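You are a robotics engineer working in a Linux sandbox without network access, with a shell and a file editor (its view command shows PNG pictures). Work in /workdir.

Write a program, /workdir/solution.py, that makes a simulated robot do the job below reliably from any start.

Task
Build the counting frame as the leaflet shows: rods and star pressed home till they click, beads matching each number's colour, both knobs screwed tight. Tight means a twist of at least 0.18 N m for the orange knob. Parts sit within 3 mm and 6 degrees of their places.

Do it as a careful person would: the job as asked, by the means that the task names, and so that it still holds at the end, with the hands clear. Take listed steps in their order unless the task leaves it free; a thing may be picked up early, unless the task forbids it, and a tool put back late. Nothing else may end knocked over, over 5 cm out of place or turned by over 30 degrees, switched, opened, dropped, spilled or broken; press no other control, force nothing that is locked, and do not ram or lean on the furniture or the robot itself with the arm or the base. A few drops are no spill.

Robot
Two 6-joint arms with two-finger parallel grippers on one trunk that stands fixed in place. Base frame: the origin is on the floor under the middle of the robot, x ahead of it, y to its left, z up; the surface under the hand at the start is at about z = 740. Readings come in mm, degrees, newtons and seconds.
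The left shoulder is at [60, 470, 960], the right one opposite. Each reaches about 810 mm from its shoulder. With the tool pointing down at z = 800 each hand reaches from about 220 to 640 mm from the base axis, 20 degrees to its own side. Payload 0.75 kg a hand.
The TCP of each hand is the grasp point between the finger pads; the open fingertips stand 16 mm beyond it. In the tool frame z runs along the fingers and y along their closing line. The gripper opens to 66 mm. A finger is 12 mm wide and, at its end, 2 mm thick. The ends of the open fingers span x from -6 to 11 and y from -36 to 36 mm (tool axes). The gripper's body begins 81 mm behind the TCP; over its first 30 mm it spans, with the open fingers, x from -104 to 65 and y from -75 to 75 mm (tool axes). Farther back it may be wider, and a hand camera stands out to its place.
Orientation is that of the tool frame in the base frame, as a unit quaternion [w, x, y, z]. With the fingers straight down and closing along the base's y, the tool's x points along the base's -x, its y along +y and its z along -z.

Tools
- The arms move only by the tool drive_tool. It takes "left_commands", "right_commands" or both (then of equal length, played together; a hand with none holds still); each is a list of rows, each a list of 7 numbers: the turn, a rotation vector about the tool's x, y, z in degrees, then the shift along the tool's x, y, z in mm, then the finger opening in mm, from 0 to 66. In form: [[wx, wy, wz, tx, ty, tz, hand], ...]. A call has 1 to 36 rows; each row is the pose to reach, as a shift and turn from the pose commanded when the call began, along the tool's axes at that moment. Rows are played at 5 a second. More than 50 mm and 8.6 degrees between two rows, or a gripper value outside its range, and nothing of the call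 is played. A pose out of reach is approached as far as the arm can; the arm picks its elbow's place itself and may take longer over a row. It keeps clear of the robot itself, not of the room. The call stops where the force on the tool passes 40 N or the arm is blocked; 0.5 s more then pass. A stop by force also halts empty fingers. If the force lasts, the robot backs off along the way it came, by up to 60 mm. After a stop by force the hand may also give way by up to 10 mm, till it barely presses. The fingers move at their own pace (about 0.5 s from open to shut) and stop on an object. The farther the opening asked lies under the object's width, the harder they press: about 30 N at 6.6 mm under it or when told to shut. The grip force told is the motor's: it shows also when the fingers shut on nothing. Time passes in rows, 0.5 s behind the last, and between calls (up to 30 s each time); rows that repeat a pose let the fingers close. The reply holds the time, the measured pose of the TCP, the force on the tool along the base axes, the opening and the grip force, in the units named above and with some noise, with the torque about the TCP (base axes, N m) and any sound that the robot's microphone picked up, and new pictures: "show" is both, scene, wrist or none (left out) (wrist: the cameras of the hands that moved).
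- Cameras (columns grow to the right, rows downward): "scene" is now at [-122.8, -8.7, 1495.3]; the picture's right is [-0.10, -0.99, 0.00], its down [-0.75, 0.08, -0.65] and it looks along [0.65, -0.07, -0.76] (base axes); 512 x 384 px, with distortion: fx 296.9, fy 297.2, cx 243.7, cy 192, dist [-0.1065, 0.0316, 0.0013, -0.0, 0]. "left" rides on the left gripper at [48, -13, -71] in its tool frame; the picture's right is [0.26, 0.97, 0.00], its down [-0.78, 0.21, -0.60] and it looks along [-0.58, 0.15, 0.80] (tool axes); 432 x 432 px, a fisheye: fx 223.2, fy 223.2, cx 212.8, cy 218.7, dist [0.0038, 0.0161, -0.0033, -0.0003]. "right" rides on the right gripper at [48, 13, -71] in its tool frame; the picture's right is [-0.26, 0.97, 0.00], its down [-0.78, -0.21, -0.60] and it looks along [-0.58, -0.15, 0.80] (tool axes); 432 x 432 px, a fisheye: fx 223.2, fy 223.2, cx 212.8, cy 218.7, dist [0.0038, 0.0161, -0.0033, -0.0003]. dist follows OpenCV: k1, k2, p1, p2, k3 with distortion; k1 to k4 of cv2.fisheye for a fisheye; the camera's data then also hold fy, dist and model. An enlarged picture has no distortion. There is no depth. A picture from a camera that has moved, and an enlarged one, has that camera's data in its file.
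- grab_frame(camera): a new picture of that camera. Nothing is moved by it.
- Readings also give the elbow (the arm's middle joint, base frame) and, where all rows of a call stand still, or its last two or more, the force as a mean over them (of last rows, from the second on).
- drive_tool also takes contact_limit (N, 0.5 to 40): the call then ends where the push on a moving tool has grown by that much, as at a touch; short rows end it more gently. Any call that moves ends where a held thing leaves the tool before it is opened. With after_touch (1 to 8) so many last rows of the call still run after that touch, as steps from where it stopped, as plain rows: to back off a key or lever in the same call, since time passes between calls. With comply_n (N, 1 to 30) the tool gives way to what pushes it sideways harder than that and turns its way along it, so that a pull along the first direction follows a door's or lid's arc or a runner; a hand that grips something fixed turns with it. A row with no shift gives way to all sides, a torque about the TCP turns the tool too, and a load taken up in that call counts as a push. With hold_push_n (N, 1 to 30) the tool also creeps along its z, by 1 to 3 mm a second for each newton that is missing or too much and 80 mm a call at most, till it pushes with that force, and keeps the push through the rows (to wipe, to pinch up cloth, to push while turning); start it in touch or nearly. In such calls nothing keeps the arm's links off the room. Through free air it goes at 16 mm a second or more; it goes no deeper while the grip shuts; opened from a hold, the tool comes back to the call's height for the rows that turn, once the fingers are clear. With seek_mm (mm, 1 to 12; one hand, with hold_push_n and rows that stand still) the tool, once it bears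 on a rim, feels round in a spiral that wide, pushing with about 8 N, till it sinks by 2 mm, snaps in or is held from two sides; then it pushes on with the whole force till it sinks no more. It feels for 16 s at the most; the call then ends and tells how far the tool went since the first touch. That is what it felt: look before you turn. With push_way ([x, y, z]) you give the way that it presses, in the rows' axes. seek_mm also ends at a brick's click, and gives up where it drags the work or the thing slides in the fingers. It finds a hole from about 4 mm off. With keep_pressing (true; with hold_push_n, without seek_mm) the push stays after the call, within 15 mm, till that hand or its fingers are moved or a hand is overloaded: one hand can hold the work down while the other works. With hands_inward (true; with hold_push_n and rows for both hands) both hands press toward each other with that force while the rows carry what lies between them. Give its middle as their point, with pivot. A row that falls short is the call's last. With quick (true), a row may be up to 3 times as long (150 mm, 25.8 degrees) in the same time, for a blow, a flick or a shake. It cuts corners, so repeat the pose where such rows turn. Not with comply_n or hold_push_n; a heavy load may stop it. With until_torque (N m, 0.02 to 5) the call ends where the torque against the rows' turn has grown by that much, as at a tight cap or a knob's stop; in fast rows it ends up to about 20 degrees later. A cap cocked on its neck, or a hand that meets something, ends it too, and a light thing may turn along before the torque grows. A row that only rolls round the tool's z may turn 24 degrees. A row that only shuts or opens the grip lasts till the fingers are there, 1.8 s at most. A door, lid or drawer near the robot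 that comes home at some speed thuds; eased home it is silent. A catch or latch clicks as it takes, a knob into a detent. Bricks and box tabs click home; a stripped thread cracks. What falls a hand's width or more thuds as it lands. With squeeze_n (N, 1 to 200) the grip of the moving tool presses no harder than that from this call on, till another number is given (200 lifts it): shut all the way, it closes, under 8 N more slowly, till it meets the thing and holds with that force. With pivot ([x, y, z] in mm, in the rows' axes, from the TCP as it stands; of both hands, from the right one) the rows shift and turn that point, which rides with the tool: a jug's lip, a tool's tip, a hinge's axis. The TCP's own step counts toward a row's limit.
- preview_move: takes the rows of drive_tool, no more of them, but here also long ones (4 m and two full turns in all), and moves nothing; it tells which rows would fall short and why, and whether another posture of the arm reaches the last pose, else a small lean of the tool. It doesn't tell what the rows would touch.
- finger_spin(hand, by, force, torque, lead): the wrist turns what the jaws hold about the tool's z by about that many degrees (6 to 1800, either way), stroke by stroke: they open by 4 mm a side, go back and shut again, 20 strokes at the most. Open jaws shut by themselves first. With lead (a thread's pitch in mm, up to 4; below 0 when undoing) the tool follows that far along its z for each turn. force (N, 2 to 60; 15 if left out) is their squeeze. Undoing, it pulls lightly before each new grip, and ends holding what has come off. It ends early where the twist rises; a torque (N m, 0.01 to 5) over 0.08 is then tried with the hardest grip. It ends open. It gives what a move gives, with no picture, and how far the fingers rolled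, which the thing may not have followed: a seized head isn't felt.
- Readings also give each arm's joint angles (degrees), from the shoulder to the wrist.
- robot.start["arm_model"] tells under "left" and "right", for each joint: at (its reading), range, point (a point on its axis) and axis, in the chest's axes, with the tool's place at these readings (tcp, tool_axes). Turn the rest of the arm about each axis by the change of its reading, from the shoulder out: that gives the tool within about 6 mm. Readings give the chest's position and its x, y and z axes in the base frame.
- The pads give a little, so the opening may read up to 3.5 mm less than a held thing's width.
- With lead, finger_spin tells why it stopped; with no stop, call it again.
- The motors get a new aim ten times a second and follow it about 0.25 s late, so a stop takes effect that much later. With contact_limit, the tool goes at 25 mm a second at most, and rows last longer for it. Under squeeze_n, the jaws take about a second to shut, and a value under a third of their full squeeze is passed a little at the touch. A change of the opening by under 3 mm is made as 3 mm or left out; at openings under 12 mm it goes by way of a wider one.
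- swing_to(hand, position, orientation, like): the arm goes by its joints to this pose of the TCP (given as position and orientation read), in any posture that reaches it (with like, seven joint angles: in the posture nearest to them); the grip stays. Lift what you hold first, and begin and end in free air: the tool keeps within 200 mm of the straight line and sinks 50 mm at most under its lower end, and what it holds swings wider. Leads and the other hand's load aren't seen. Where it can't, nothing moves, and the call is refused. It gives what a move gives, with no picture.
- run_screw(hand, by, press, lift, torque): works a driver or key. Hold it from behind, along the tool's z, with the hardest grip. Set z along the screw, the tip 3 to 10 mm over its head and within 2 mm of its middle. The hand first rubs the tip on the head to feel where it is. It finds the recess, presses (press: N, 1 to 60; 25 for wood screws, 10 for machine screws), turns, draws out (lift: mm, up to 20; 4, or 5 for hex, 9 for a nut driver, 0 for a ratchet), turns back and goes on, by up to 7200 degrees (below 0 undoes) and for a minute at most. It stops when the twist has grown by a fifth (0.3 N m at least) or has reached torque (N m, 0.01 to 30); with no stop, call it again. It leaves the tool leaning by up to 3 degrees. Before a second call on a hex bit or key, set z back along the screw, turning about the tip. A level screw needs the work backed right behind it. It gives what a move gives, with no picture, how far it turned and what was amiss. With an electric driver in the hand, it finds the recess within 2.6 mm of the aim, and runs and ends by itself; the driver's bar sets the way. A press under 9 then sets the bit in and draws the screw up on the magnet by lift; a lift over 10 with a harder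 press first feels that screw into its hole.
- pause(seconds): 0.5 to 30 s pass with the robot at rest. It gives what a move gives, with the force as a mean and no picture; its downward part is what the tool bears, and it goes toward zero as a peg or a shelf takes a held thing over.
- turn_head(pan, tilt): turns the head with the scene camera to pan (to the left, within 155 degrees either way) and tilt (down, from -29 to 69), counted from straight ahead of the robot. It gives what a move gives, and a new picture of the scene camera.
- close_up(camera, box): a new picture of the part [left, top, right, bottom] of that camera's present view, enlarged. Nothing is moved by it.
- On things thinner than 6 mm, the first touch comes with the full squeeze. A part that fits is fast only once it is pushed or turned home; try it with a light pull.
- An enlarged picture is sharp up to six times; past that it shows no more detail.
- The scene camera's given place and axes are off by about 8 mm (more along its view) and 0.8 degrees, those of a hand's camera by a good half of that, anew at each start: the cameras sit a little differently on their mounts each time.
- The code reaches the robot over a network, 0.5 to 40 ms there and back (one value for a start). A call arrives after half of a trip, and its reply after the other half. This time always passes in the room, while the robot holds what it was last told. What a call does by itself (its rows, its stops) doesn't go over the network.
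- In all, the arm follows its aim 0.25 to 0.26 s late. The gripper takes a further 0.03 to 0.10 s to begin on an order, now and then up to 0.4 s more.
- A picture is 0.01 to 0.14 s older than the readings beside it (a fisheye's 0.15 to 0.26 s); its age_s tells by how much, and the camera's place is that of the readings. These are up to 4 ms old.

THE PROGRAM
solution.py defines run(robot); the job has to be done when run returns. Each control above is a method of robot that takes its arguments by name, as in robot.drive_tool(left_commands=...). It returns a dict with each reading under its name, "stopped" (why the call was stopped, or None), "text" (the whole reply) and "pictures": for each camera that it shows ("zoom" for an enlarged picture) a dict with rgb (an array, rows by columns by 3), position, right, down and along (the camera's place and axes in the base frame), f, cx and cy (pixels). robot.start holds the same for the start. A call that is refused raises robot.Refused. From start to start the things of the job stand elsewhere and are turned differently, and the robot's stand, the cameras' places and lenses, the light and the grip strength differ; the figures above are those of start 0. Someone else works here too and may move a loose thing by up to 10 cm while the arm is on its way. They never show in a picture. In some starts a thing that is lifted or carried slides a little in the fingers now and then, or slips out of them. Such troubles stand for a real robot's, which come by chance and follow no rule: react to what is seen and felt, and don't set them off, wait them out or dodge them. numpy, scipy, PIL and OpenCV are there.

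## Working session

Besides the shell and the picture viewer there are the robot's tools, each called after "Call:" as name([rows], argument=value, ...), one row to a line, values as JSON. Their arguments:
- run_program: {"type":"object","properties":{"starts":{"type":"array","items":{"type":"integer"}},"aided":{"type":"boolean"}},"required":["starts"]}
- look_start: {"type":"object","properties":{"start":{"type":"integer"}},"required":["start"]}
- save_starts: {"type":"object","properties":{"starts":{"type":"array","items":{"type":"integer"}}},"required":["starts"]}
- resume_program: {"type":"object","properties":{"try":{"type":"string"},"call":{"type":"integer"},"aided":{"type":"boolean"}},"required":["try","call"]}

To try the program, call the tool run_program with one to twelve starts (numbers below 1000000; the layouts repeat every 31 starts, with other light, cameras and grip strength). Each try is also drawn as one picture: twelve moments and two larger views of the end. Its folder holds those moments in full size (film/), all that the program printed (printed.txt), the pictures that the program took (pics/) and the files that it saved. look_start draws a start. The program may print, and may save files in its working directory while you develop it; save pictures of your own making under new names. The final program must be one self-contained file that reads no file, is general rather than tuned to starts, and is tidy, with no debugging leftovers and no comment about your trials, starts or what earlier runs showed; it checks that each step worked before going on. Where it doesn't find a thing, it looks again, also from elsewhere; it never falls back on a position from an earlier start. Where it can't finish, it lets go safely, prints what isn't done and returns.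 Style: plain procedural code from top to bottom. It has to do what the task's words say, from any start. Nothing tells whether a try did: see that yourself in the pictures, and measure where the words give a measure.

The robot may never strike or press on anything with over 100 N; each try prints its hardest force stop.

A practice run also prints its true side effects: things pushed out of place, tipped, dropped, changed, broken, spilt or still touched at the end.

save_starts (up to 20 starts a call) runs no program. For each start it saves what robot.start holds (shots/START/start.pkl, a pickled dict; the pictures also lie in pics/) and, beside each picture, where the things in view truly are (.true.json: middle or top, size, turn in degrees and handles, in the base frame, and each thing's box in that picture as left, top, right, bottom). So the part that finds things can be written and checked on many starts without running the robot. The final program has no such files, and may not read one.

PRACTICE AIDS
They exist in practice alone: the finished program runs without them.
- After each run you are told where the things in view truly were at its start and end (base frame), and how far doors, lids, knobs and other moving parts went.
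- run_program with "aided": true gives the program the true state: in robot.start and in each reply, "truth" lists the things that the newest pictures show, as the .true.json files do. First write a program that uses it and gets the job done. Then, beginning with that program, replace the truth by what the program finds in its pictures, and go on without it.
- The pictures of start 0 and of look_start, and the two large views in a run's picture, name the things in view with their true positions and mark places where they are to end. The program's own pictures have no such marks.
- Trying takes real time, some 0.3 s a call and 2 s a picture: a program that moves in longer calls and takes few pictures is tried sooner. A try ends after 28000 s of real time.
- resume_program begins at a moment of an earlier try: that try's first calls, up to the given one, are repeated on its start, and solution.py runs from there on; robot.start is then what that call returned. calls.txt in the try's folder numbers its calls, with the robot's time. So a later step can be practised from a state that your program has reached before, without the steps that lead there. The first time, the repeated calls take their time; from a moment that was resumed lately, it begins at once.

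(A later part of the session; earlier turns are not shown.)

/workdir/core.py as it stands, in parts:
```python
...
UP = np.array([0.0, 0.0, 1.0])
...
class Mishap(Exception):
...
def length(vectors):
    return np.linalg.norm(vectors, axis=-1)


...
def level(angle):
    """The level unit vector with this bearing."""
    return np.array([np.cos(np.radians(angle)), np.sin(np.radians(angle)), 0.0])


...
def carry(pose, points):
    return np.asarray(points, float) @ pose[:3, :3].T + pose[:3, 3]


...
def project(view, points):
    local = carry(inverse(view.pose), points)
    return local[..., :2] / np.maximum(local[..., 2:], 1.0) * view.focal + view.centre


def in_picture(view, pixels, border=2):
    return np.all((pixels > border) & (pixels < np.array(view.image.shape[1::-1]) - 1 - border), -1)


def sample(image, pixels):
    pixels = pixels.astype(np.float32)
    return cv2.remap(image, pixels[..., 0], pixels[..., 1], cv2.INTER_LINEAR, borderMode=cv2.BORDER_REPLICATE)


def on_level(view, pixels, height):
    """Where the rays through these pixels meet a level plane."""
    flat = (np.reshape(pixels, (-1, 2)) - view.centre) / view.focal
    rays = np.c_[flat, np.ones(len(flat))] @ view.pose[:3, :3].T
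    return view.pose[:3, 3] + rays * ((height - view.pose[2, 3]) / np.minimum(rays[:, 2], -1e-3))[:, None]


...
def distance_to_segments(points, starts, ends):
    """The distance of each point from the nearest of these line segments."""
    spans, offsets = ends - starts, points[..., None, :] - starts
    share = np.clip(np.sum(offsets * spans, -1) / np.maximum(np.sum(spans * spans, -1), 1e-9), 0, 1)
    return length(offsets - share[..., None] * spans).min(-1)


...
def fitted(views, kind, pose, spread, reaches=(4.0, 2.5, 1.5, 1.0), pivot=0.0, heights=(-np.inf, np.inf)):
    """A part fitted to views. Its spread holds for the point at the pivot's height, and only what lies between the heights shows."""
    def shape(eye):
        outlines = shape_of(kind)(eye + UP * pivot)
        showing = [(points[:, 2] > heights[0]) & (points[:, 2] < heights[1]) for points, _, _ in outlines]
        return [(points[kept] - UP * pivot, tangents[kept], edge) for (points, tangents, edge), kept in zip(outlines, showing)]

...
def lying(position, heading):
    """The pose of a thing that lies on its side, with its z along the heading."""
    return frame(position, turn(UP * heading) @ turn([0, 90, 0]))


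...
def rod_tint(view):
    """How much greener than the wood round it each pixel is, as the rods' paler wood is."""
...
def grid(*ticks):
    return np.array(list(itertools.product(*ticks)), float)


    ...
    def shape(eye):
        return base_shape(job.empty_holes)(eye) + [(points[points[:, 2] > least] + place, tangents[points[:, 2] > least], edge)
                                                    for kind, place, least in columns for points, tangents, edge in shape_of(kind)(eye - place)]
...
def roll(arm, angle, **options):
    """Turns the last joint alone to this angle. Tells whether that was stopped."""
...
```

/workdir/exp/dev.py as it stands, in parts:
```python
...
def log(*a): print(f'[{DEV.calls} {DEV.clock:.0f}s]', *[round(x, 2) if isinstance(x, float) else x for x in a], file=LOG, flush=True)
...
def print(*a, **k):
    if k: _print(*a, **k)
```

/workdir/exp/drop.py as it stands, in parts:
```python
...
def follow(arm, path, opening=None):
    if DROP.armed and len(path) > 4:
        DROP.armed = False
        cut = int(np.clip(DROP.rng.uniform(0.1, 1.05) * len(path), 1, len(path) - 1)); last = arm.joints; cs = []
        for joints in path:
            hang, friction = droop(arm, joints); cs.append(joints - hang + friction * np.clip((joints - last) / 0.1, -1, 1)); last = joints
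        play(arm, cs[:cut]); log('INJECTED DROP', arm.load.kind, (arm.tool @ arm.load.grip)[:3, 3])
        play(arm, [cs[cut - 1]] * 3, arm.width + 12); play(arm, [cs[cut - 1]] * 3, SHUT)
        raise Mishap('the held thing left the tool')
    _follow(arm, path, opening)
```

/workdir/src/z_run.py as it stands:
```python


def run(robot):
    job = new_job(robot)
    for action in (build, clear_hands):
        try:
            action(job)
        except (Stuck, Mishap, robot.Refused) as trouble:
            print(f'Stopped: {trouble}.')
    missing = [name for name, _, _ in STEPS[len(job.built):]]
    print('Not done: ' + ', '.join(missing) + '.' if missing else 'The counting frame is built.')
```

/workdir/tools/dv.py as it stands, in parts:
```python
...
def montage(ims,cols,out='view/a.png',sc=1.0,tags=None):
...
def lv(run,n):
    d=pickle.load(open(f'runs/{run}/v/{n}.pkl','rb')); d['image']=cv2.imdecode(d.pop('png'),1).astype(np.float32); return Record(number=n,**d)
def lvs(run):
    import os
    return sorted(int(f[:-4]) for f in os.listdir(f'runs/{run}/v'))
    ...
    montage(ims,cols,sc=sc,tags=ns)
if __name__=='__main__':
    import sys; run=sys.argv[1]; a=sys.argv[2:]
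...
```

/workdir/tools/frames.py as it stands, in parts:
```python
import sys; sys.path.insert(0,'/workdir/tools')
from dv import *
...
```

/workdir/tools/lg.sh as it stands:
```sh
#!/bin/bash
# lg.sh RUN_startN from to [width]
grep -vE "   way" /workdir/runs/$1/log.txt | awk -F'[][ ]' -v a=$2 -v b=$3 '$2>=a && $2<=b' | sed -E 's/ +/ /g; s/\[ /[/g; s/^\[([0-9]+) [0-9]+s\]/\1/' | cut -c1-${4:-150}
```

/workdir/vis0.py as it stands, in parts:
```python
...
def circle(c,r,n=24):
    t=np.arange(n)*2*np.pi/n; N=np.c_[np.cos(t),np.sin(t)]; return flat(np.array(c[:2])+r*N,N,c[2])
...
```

```bash
cd /workdir; for s in 2 3 4 7 10; do echo == $s; grep -E "INJECTED|MISHAP" runs/038_start$s/log.txt | grep -v "left the tool" | sed -E 's/\[[0-9 s]+\] //; s/INJECTED DROP //; s/\.[0-9]+//g; s/ +/ /g' | tr '\n' ';'; echo; grep survey runs/038_start$s/log.txt | tail -1 | sed -E "s/[']//g" | cut -c1-700; done; python3 - <<'E'
import sys; sys.path.insert(0,'tools')
from dv import *
import glob
ims=[]
for s in (2,3,4,7,10):
    run=f'038_start{s}'; ns=[n for n in lvs(run) if lv(run,n).side=='scene'][-5:]
    V=[lv(run,n) for n in ns]
    xs,ys=np.arange(780,170,-1.6),np.arange(520,-520,-1.6)
    P=grid(xs,ys,[748]).reshape(len(xs),len(ys),3); im=np.zeros(P.shape,np.float32)
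    for v in V[::-1]:
        uv=project(v,P); m=in_picture(v,uv); im[m]=sample(v.image,uv)[m]
    ims.append(im)
montage(ims,2,tags=[2,3,4,7,10])
E
```

```text
== 2
rod [ 470 -154 884];rod [ 459 -144 879 ];rod [355 -60 875];rod [302 -85 875];purple [535 243 821];blue [454 238 838 ];red [479 152 850];red [525 276 825];green [574 255 824];green [458 113 851];knob [ 471 -261 811];MISHAP the right hand came down on something;rail [360 -33 906];
[349 503s] survey [(rod, 652, -596, 812, 1.0, 0.38), (rail, 397, -42, 756, 1.0, 1.0), (knob, 610, -273, 756, -0.0, 0.98), (knob, 541, -330, 755, 1.0, 0.98), (star, 631, -305, 750, 1.0, 0.84), (purple, 524, 266, 751, 1.0, 0.93), (blue, 373, 165, 751, 1.0, 1.0), (blue, 647, 351, 753, 1.0, 0.89), (red, 642, 285, 753, 1.0, 0.94), (red, 522, 123, 752, 1.0, 0.88), (red, 612, 415, 753, 1.0, 0.86), (green, 497, 71, 750, 1.0, 1.0), (green, 577, 315, 752, 1.0, 0.91), (green, 511, 296, 752, 1.0, 0.91), (green, 655, 419, 753, 1.0, 0.77)]
== 3
rod [278 -88 868];rod [358 -71 866];rod [ 535 -326 858];rod [313 48 865];MISHAP the purple is not where it was;blue [454 214. 820];red [466 178 828];red [329 61 897];MISHAP the left hand came down on something;MISHAP the left hand came down on something;knob [ 426 -262 852];star [348 -31 909];rail [338 -53 906];
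[296 433s] survey [(rail, 368, -64, 753, 1.0, 1.0), (knob, 570, -396, 756, 1.0, 1.0), (knob, 424, -261, 757, 1.0, 0.98), (star, 413, -157, 752, 1.0, 0.71), (purple, 587, 190, 752, 1.0, 1.0), (blue, 667, 265, 753, 1.0, 1.0), (blue, 442, 178, 754, 1.0, 0.93), (red, 667, 199, 753, 1.0, 1.0), (red, 512, 182, 752, 1.0, 1.0), (red, 355, 88, 758, -0.0, 0.92), (green, 666, 331, 753, 1.0, 1.0), (green, 600, 298, 753, 1.0, 0.98), (green, 468, 231, 753, 1.0, 0.94), (green, 536, 199, 753, 1.0, 0.75)]
== 4
rod [327 39 868];rod [ 456 -134 862];rod [ 449 -138 861];rod [ 501 -184 864];purple [417 133 876];blue [325 32 911];red [376. 15 897 ];red [481 154 859];green [506 65 868. ];green [461 43 874];knob [ 486 -180 796];star [ 530 -152 850];rail [408 -69 890];
[309 456s] survey [(rail, 410, -92, 757, 1.0, 0.89), (knob, 555, -283, 755, 1.0, 1.0), (knob, 502, -121, 757, 1.0, 0.82), (star, 528, -151, 749, 1.0, 0.76), (purple, 386, 164, 752, 1.0, 0.97), (blue, 385, 81, 751, 1.0, 1.0), (blue, 639, 357, 753, 1.0, 0.97), (red, 500, 153, 751, 1.0, 1.0), (red, 639, 291, 753, 1.0, 1.0), (red, 372, 4, 758, 0.0, 0.93), (green, 441, 72, 752, 1.0, 1.0), (green, 507, 293, 752, 1.0, 0.97), (green, 441, 327, 752, 1.0, 0.93), (green, 489, 35, 752, 1.0, 0.75)]
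== 7
rod [ 632 -411 875];rod [452 -95 864];rod [ 531 -365 859];rod [ 441 -237 878];purple [470 119 860];blue [404 130 860];red [327 -7 900];red [494 180 837];green [435 25 860];green [463 163 811];knob [ 512 -302 804];star [330 -15 924];rail [ 445 -115 875];
[326 476s] survey [(rod, 351, -72, 813, 1.0, 0.41), (rail, 485, -129, 753, 1.0, 1.0), (knob, 565, -412, 755, 1.0, 1.0), (knob, 546, -258, 756, -1.0, 1.0), (purple, 698, 71, 758, 0.0, 0.77), (blue, 605, -285, 757, 0.0, 0.98), (blue, 666, 255, 754, 1.0, 0.97), (red, 496, 179, 752, 1.0, 1.0), (red, 666, 189, 754, 1.0, 0.97), (green, 458, 32, 751, 1.0, 1.0), (green, 456, 174, 752, 1.0, 1.0), (green, 666, 321, 754, 1.0, 0.94), (green, 596, 302, 753, 1.0, 0.9)]
== 10
rod [ 600 -263 856 ];MISHAP the rod is not where it was;MISHAP the fingers missed the rod;MISHAP the rod is not where it was;purple [380 97 888];blue [325 36 912];MISHAP the red is not where it was;MISHAP the red is not where it was;green [597 222 827];green [564 275 811];knob [459 -56 810];star [418 -63 895];rail [361 -39 900];
[307 431s] survey [(rod, 482, -430, 812, 1.0, 0.92), (rod, 532, -431, 812, 1.0, 0.88), (rod, 582, -432, 812, 1.0, 0.81), (rod, 450, -407, 812, 1.0, 0.8), (rail, 361, -39, 775, 1.0, 0.98), (knob, 556, -385, 755, 1.0, 0.98), (blue, 638, 327, 752, 1.0, 1.0), (blue, 343, 36, 754, 1.0, 1.0), (red, 509, 399, 751, 1.0, 1.0), (red, 456, 391, 752, 1.0, 0.96), (red, 635, 261, 752, 1.0, 0.94), (green, 503, 266, 751, 1.0, 1.0), (green, 438, 302, 752, 1.0, 1.0), (green, 567, 276, 752, 1.0, 0.96), (green, 543, 337, 758, -0.2, 0.82)]
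```

View /workdir/view/a.png

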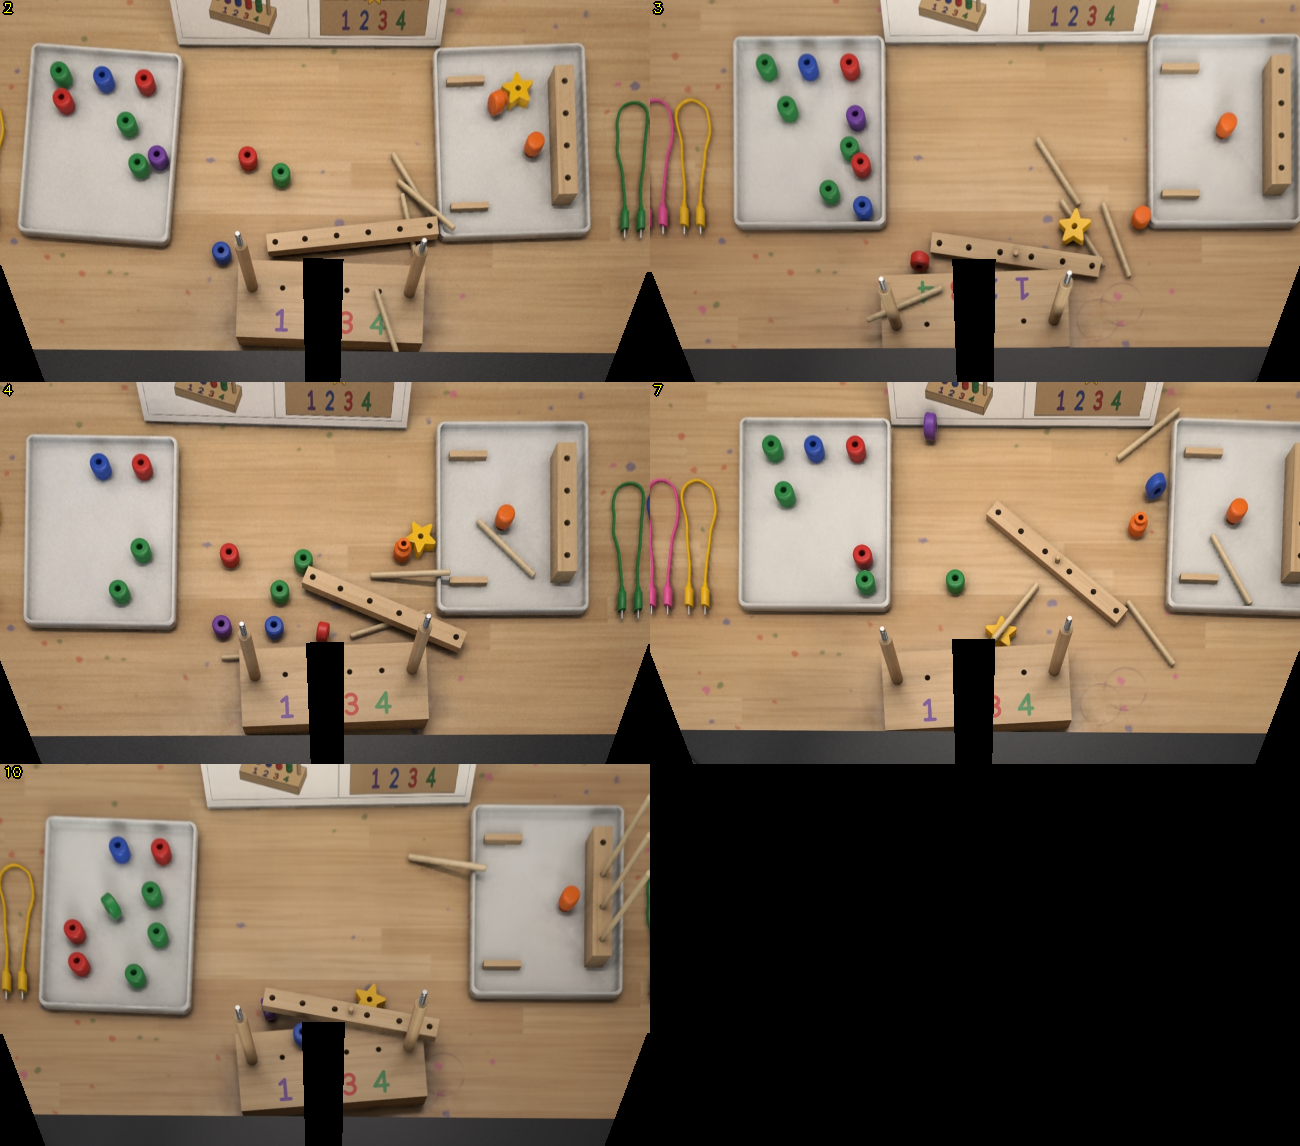

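```bash
cd /workdir; grep -E "survey" runs/038_start10/log.txt | head -2 | cut -c1-200; tools/lg.sh 038_start10 128 185 | grep -E "PICK|look|grip|MISH|settle" | head -30; for s in 2 3; do grep -B4 "came down" runs/038_start$s/log.txt | grep -v "   way" | cut -c1-140; done
```

```text
[50 50s] survey [('rod', 482, -430, 812, 1.0, 0.94), ('rod', 633, -432, 812, 1.0, 0.87), ('rod', 532, -431, 812, 1.0, 0.85), ('rod', 583, -432, 812, 1.0, 0.8), ('rail', 561, -283, 757, 1.0, 1.0), ('kn
[133 175s] survey [('rod', 482, -430, 812, 1.0, 0.91), ('rod', 633, -432, 812, 1.0, 0.89), ('rod', 532, -431, 812, 1.0, 0.86), ('rod', 450, -408, 812, 1.0, 0.8), ('rail', 561, -283, 757, 1.0, 1.0), ('
133 PICK rod right 5.54 26.0 [4.25 42.71 62.62 -0.55 63.17 4.63] tilt 10.14 [632.58 -431.95 812.29]
136 look rod support 0.97 93 step [0.24 1.11 0.76 -0.2 0.17 0. ]
137 settle [-2.2 0.73 -0.21 -0. -0. -0.05]
138 settle [1.19 0.82 2.98 0. -0. -0.03]
139 settle [-1.43 -0.86 -1.9 -0. 0. 0.07]
140 grip 6.4 [1.22 0.36 1.5 0.05 -0.03 -0.07] 33.3
144 MISHAP the held thing left the tool
147 PICK rod right 5.95 26.0 [9.48 16.74 106.99 -0.23 55. -5.24] tilt 0.19 [449.71 -407.77 812.3 ]
150 look rod support 0.4 34 step [-10.37 -8.43 0.25 -0.25 0.05 0. ]
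150 MISHAP the rod is not where it was
153 PICK rod right 5.93 26.0 [9.48 16.74 106.99 -0.23 55. -5.24] tilt 0.19 [449.71 -407.77 812.3 ]
156 look rod support 0.48 42 step [-3.58 -8.68 -0.68 -1.74 0.09 0. ]
157 settle [-3.15 -0.49 -0.88 -0. 0. -0.08]
158 settle [1.44 -0.03 0.41 -0. 0. -0.08]
159 grip 0.0 [-1.15 -0.68 -0.41 0.02 -0.16 0.19] 25.1
162 MISHAP the fingers missed the rod
165 PICK rod right 5.91 26.0 [9.48 16.74 106.99 -0.23 55. -5.24] tilt 0.19 [449.71 -407.77 812.3 ]
168 look rod support 0.44 38 step [-6.25 -4.87 -0.52 0.23 -0.14 0. ]
168 MISHAP the rod is not where it was
180 PICK purple left 5.81 48.0 [-17.25 52.28 63.57 -3.76 65.4 -3.76] tilt 1.63 [570.92 296.72 751.68]
183 look purple support 0.97 65 step [-5.35 -1.05 -1.32 -0.8 -2.42 0. ]
184 settle [-3.1 1.33 -1.75 0. 0. 0.07]
185 settle [1.59 -0.76 0.85 0. -0. -0.01]
[321 468s] PICK star right 4.35 62.0 [ 15.54  55.62  57.99   4.    57.08 -12.44] tilt 9.74 [ 624.43 -299.22  749.45]
[324 472s] look star support 0.93 103 step [-3.11  1.52  2.09 -0.06 -0.45  0.53]
[325 475s]    settle [-10.37   5.77 -18.59  -0.     0.     0.56]
[325 475s] MISHAP the right hand came down on something
[228 334s] look green support 0.85 57 step [-0.92 -1.29  3.09 -1.32 -0.06  0.  ]
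[229 336s]    settle [ -6.48   4.75 -14.51   0.     0.    -0.02]
[230 339s]    settle [ -2.41   1.8  -14.13   0.     0.    -0.13]
[230 339s] MISHAP the left hand came down on something
--
[236 346s] look green support 0.9 60 step [ 1.23 -0.91  3.02 -1.2  -0.34  0.  ]
[237 348s]    settle [ -6.49   3.49 -14.1    0.     0.    -0.23]
[238 351s]    settle [ -3.65   2.45 -13.94   0.     0.     0.02]
[238 351s] MISHAP the left hand came down on something
```

```bash
cd /workdir; cat > tools/lying.py <<'E'
import sys; sys.path.insert(0,'/workdir/tools')
from dv import *
import re,time,core
def surveys(run):
    out=[]
    for l in open(f'runs/{run}/log.txt'):
        m=re.match(r'\[(\d+) \d+s\] survey',l)
        if m: out.append([lv(run,n) for n in lvs(run) if n<=int(m[1])][-5:])
    return out
def lying_guesses(view, height):
    tint, woody = rod_tint(view)
    layers = np.dstack([view.image, tint.astype(np.float32)])
    middle = on_level(view, np.array(view.image.shape[1::-1]) / 2, height)[0]
    ticks, found = np.arange(-300, 300, 1.5), []
    flat = grid(ticks, ticks).reshape(len(ticks), len(ticks), 2)
    for heading in range(0, 180, 3):
        places = middle + flat @ [level(heading), level(heading + 90)]
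        pixels = project(view, places)
        chart = sample(layers, pixels)
        along, across = (length(np.gradient(chart[..., :3], axis=axis)) for axis in (0, 1))
        edge = cv2.dilate(np.clip(across - along, 0, 12), np.ones((1, 2)))
        likeness = (np.minimum(np.roll(edge, 3, 1), np.roll(edge, -3, 1)) / 2 * sample(woody.astype(np.float32), pixels) + chart[..., 3]) * in_picture(view, pixels)
        third = cv2.blur(likeness.astype(np.float32), (1, 27))
        thirds = [np.roll(third, shift, 0) for shift in (-28, 0, 28, -58, 58)]
        score = (np.mean(thirds[:3], 0) + np.min(thirds[:3], 0)) / 2 - 0.2 * np.maximum(*thirds[3:])
        for row, column in np.argwhere((score == cv2.dilate(score, np.ones((41, 9)))) & (score > 2)):
            found.append((score[row, column], lying(places[row, column], heading)))
    kept = []
    for score, pose in sorted(found, key=lambda f: -f[0]):
        if all(distance_to_segments(pose[:3, 3], carry(o, [UP * 70]), carry(o, [-UP * 70])) > 10 for _, o in kept): kept.append((score, pose))
    return kept[:8]
if __name__=='__main__':
    ims=[]
    for s in (2,3,4,7,10):
        V=surveys(f'038_start{s}')[2]; t=time.time()
        xs,ys=np.arange(780,170,-1.6),np.arange(320,-620,-1.6)
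        P=grid(xs,ys,[744]).reshape(len(xs),len(ys),3); im=np.zeros(P.shape,np.float32); C=[]
        for v in V[::-1]:
            uv=project(v,P); m=in_picture(v,uv); im[m]=sample(v.image,uv)[m]
            for sc,pose in lying_guesses(v,745):
                if sc>2.5: C.append((sc,fitted([v],'rod',pose,[5,5,2,3,3,3],(2.5,1.5))))
        im=np.clip(im,0,255).astype(np.uint8); done=[]
        for sc,p in sorted(C,key=lambda c:-c[0]):
            if any(length(p.pose[:3,3]-q)<25 for q in done): continue
            done.append(p.pose[:3,3]); a,b=[(int((320-q[1])/1.6),int((780-q[0])/1.6)) for q in carry(p.pose,[UP*63,-UP*63])]
            for q in (a,b): cv2.circle(im,q,3,(255,0,255),-1)
            cv2.putText(im,f'{sc:.1f}/{p.support:.2f}',((a[0]+b[0])//2,(a[1]+b[1])//2),0,.42,(0,0,255),1)
        ims.append(im); print(time.time()-t)
    montage(ims,2)
E
python3 tools/lying.py
```

```text
10.462631702423096
10.938551902770996
10.864485263824463
10.766593933105469
10.82580280303955
```

View /workdir/view/a.png

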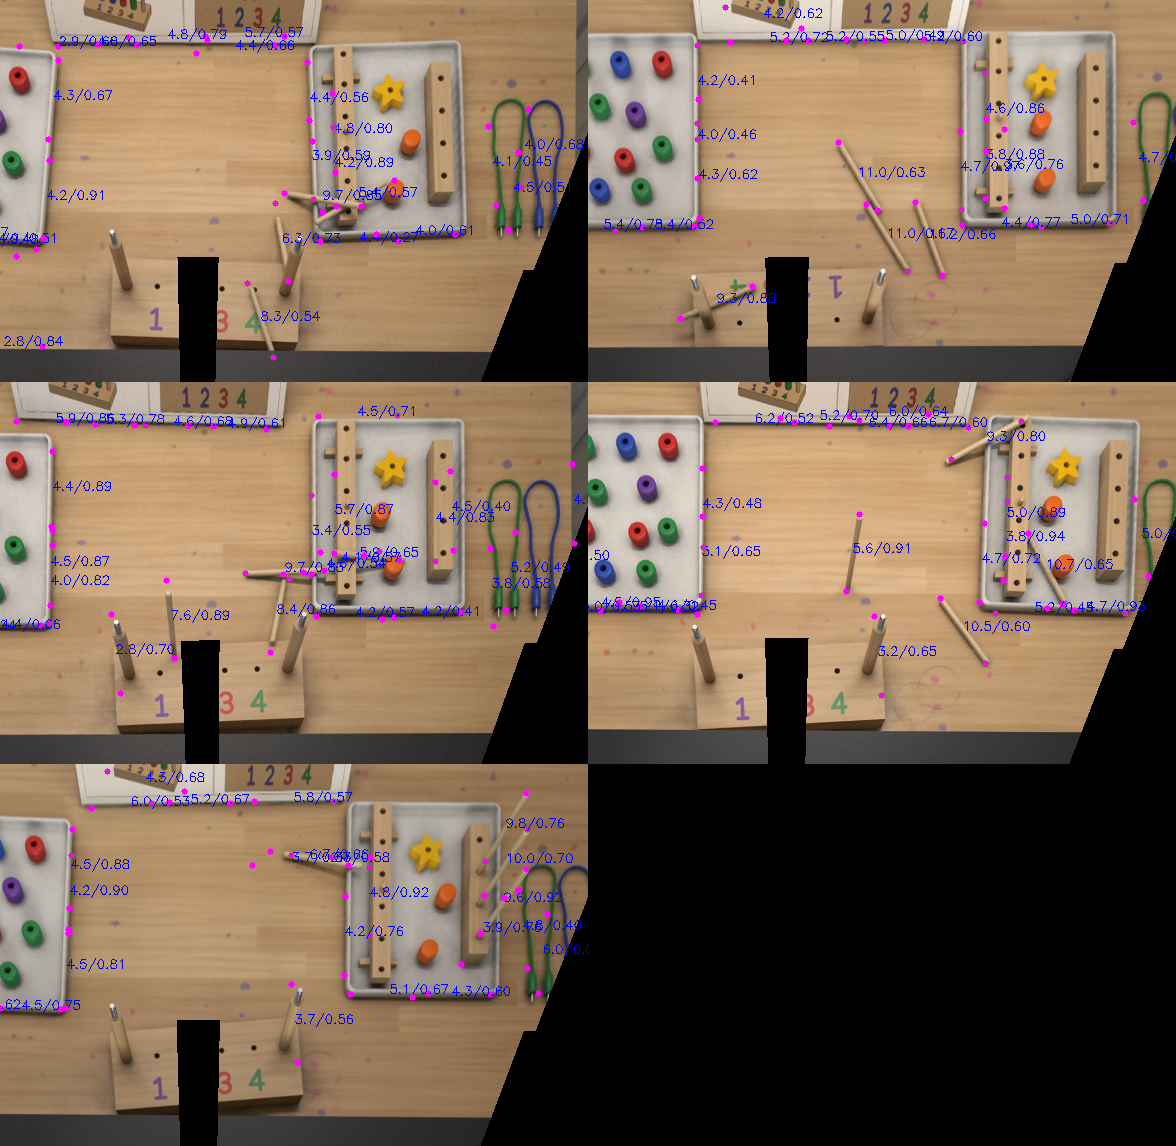

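```bash
cd /workdir && ls && wc -l src/*.py && cat build.sh
```

```text
build.sh
cal.pkl
core.py
exp
lib0.py
lv.py
mot0.py
pics
runs
shots
sight.pkl
solution.py
src
src_old
start0
strokes.pkl
tools
view
vis0.py
x0.pkl
  168 src/a_geometry.py
  130 src/b_motion.py
  203 src/c_vision.py
   80 src/d_base.py
  127 src/e_calibration.py
  173 src/f_parts.py
  106 src/g_survey.py
  152 src/h_hand.py
   53 src/h_search.py
  139 src/i_drag.py
  252 src/j_pick.py
  179 src/k_place.py
  147 src/l_fasten.py
   75 src/m_job.py
   11 src/z_run.py
 1995 total
#!/bin/bash
# build.sh [exp-file]: concatenates src into solution.py (and core.py for offline use)
cd /workdir; cat src/[a-y]_*.py > core.py
if [ -n "$1" ]; then cat core.py exp/dev.py "$@" > solution.py; else cat core.py src/z_run.py > solution.py; fi
```

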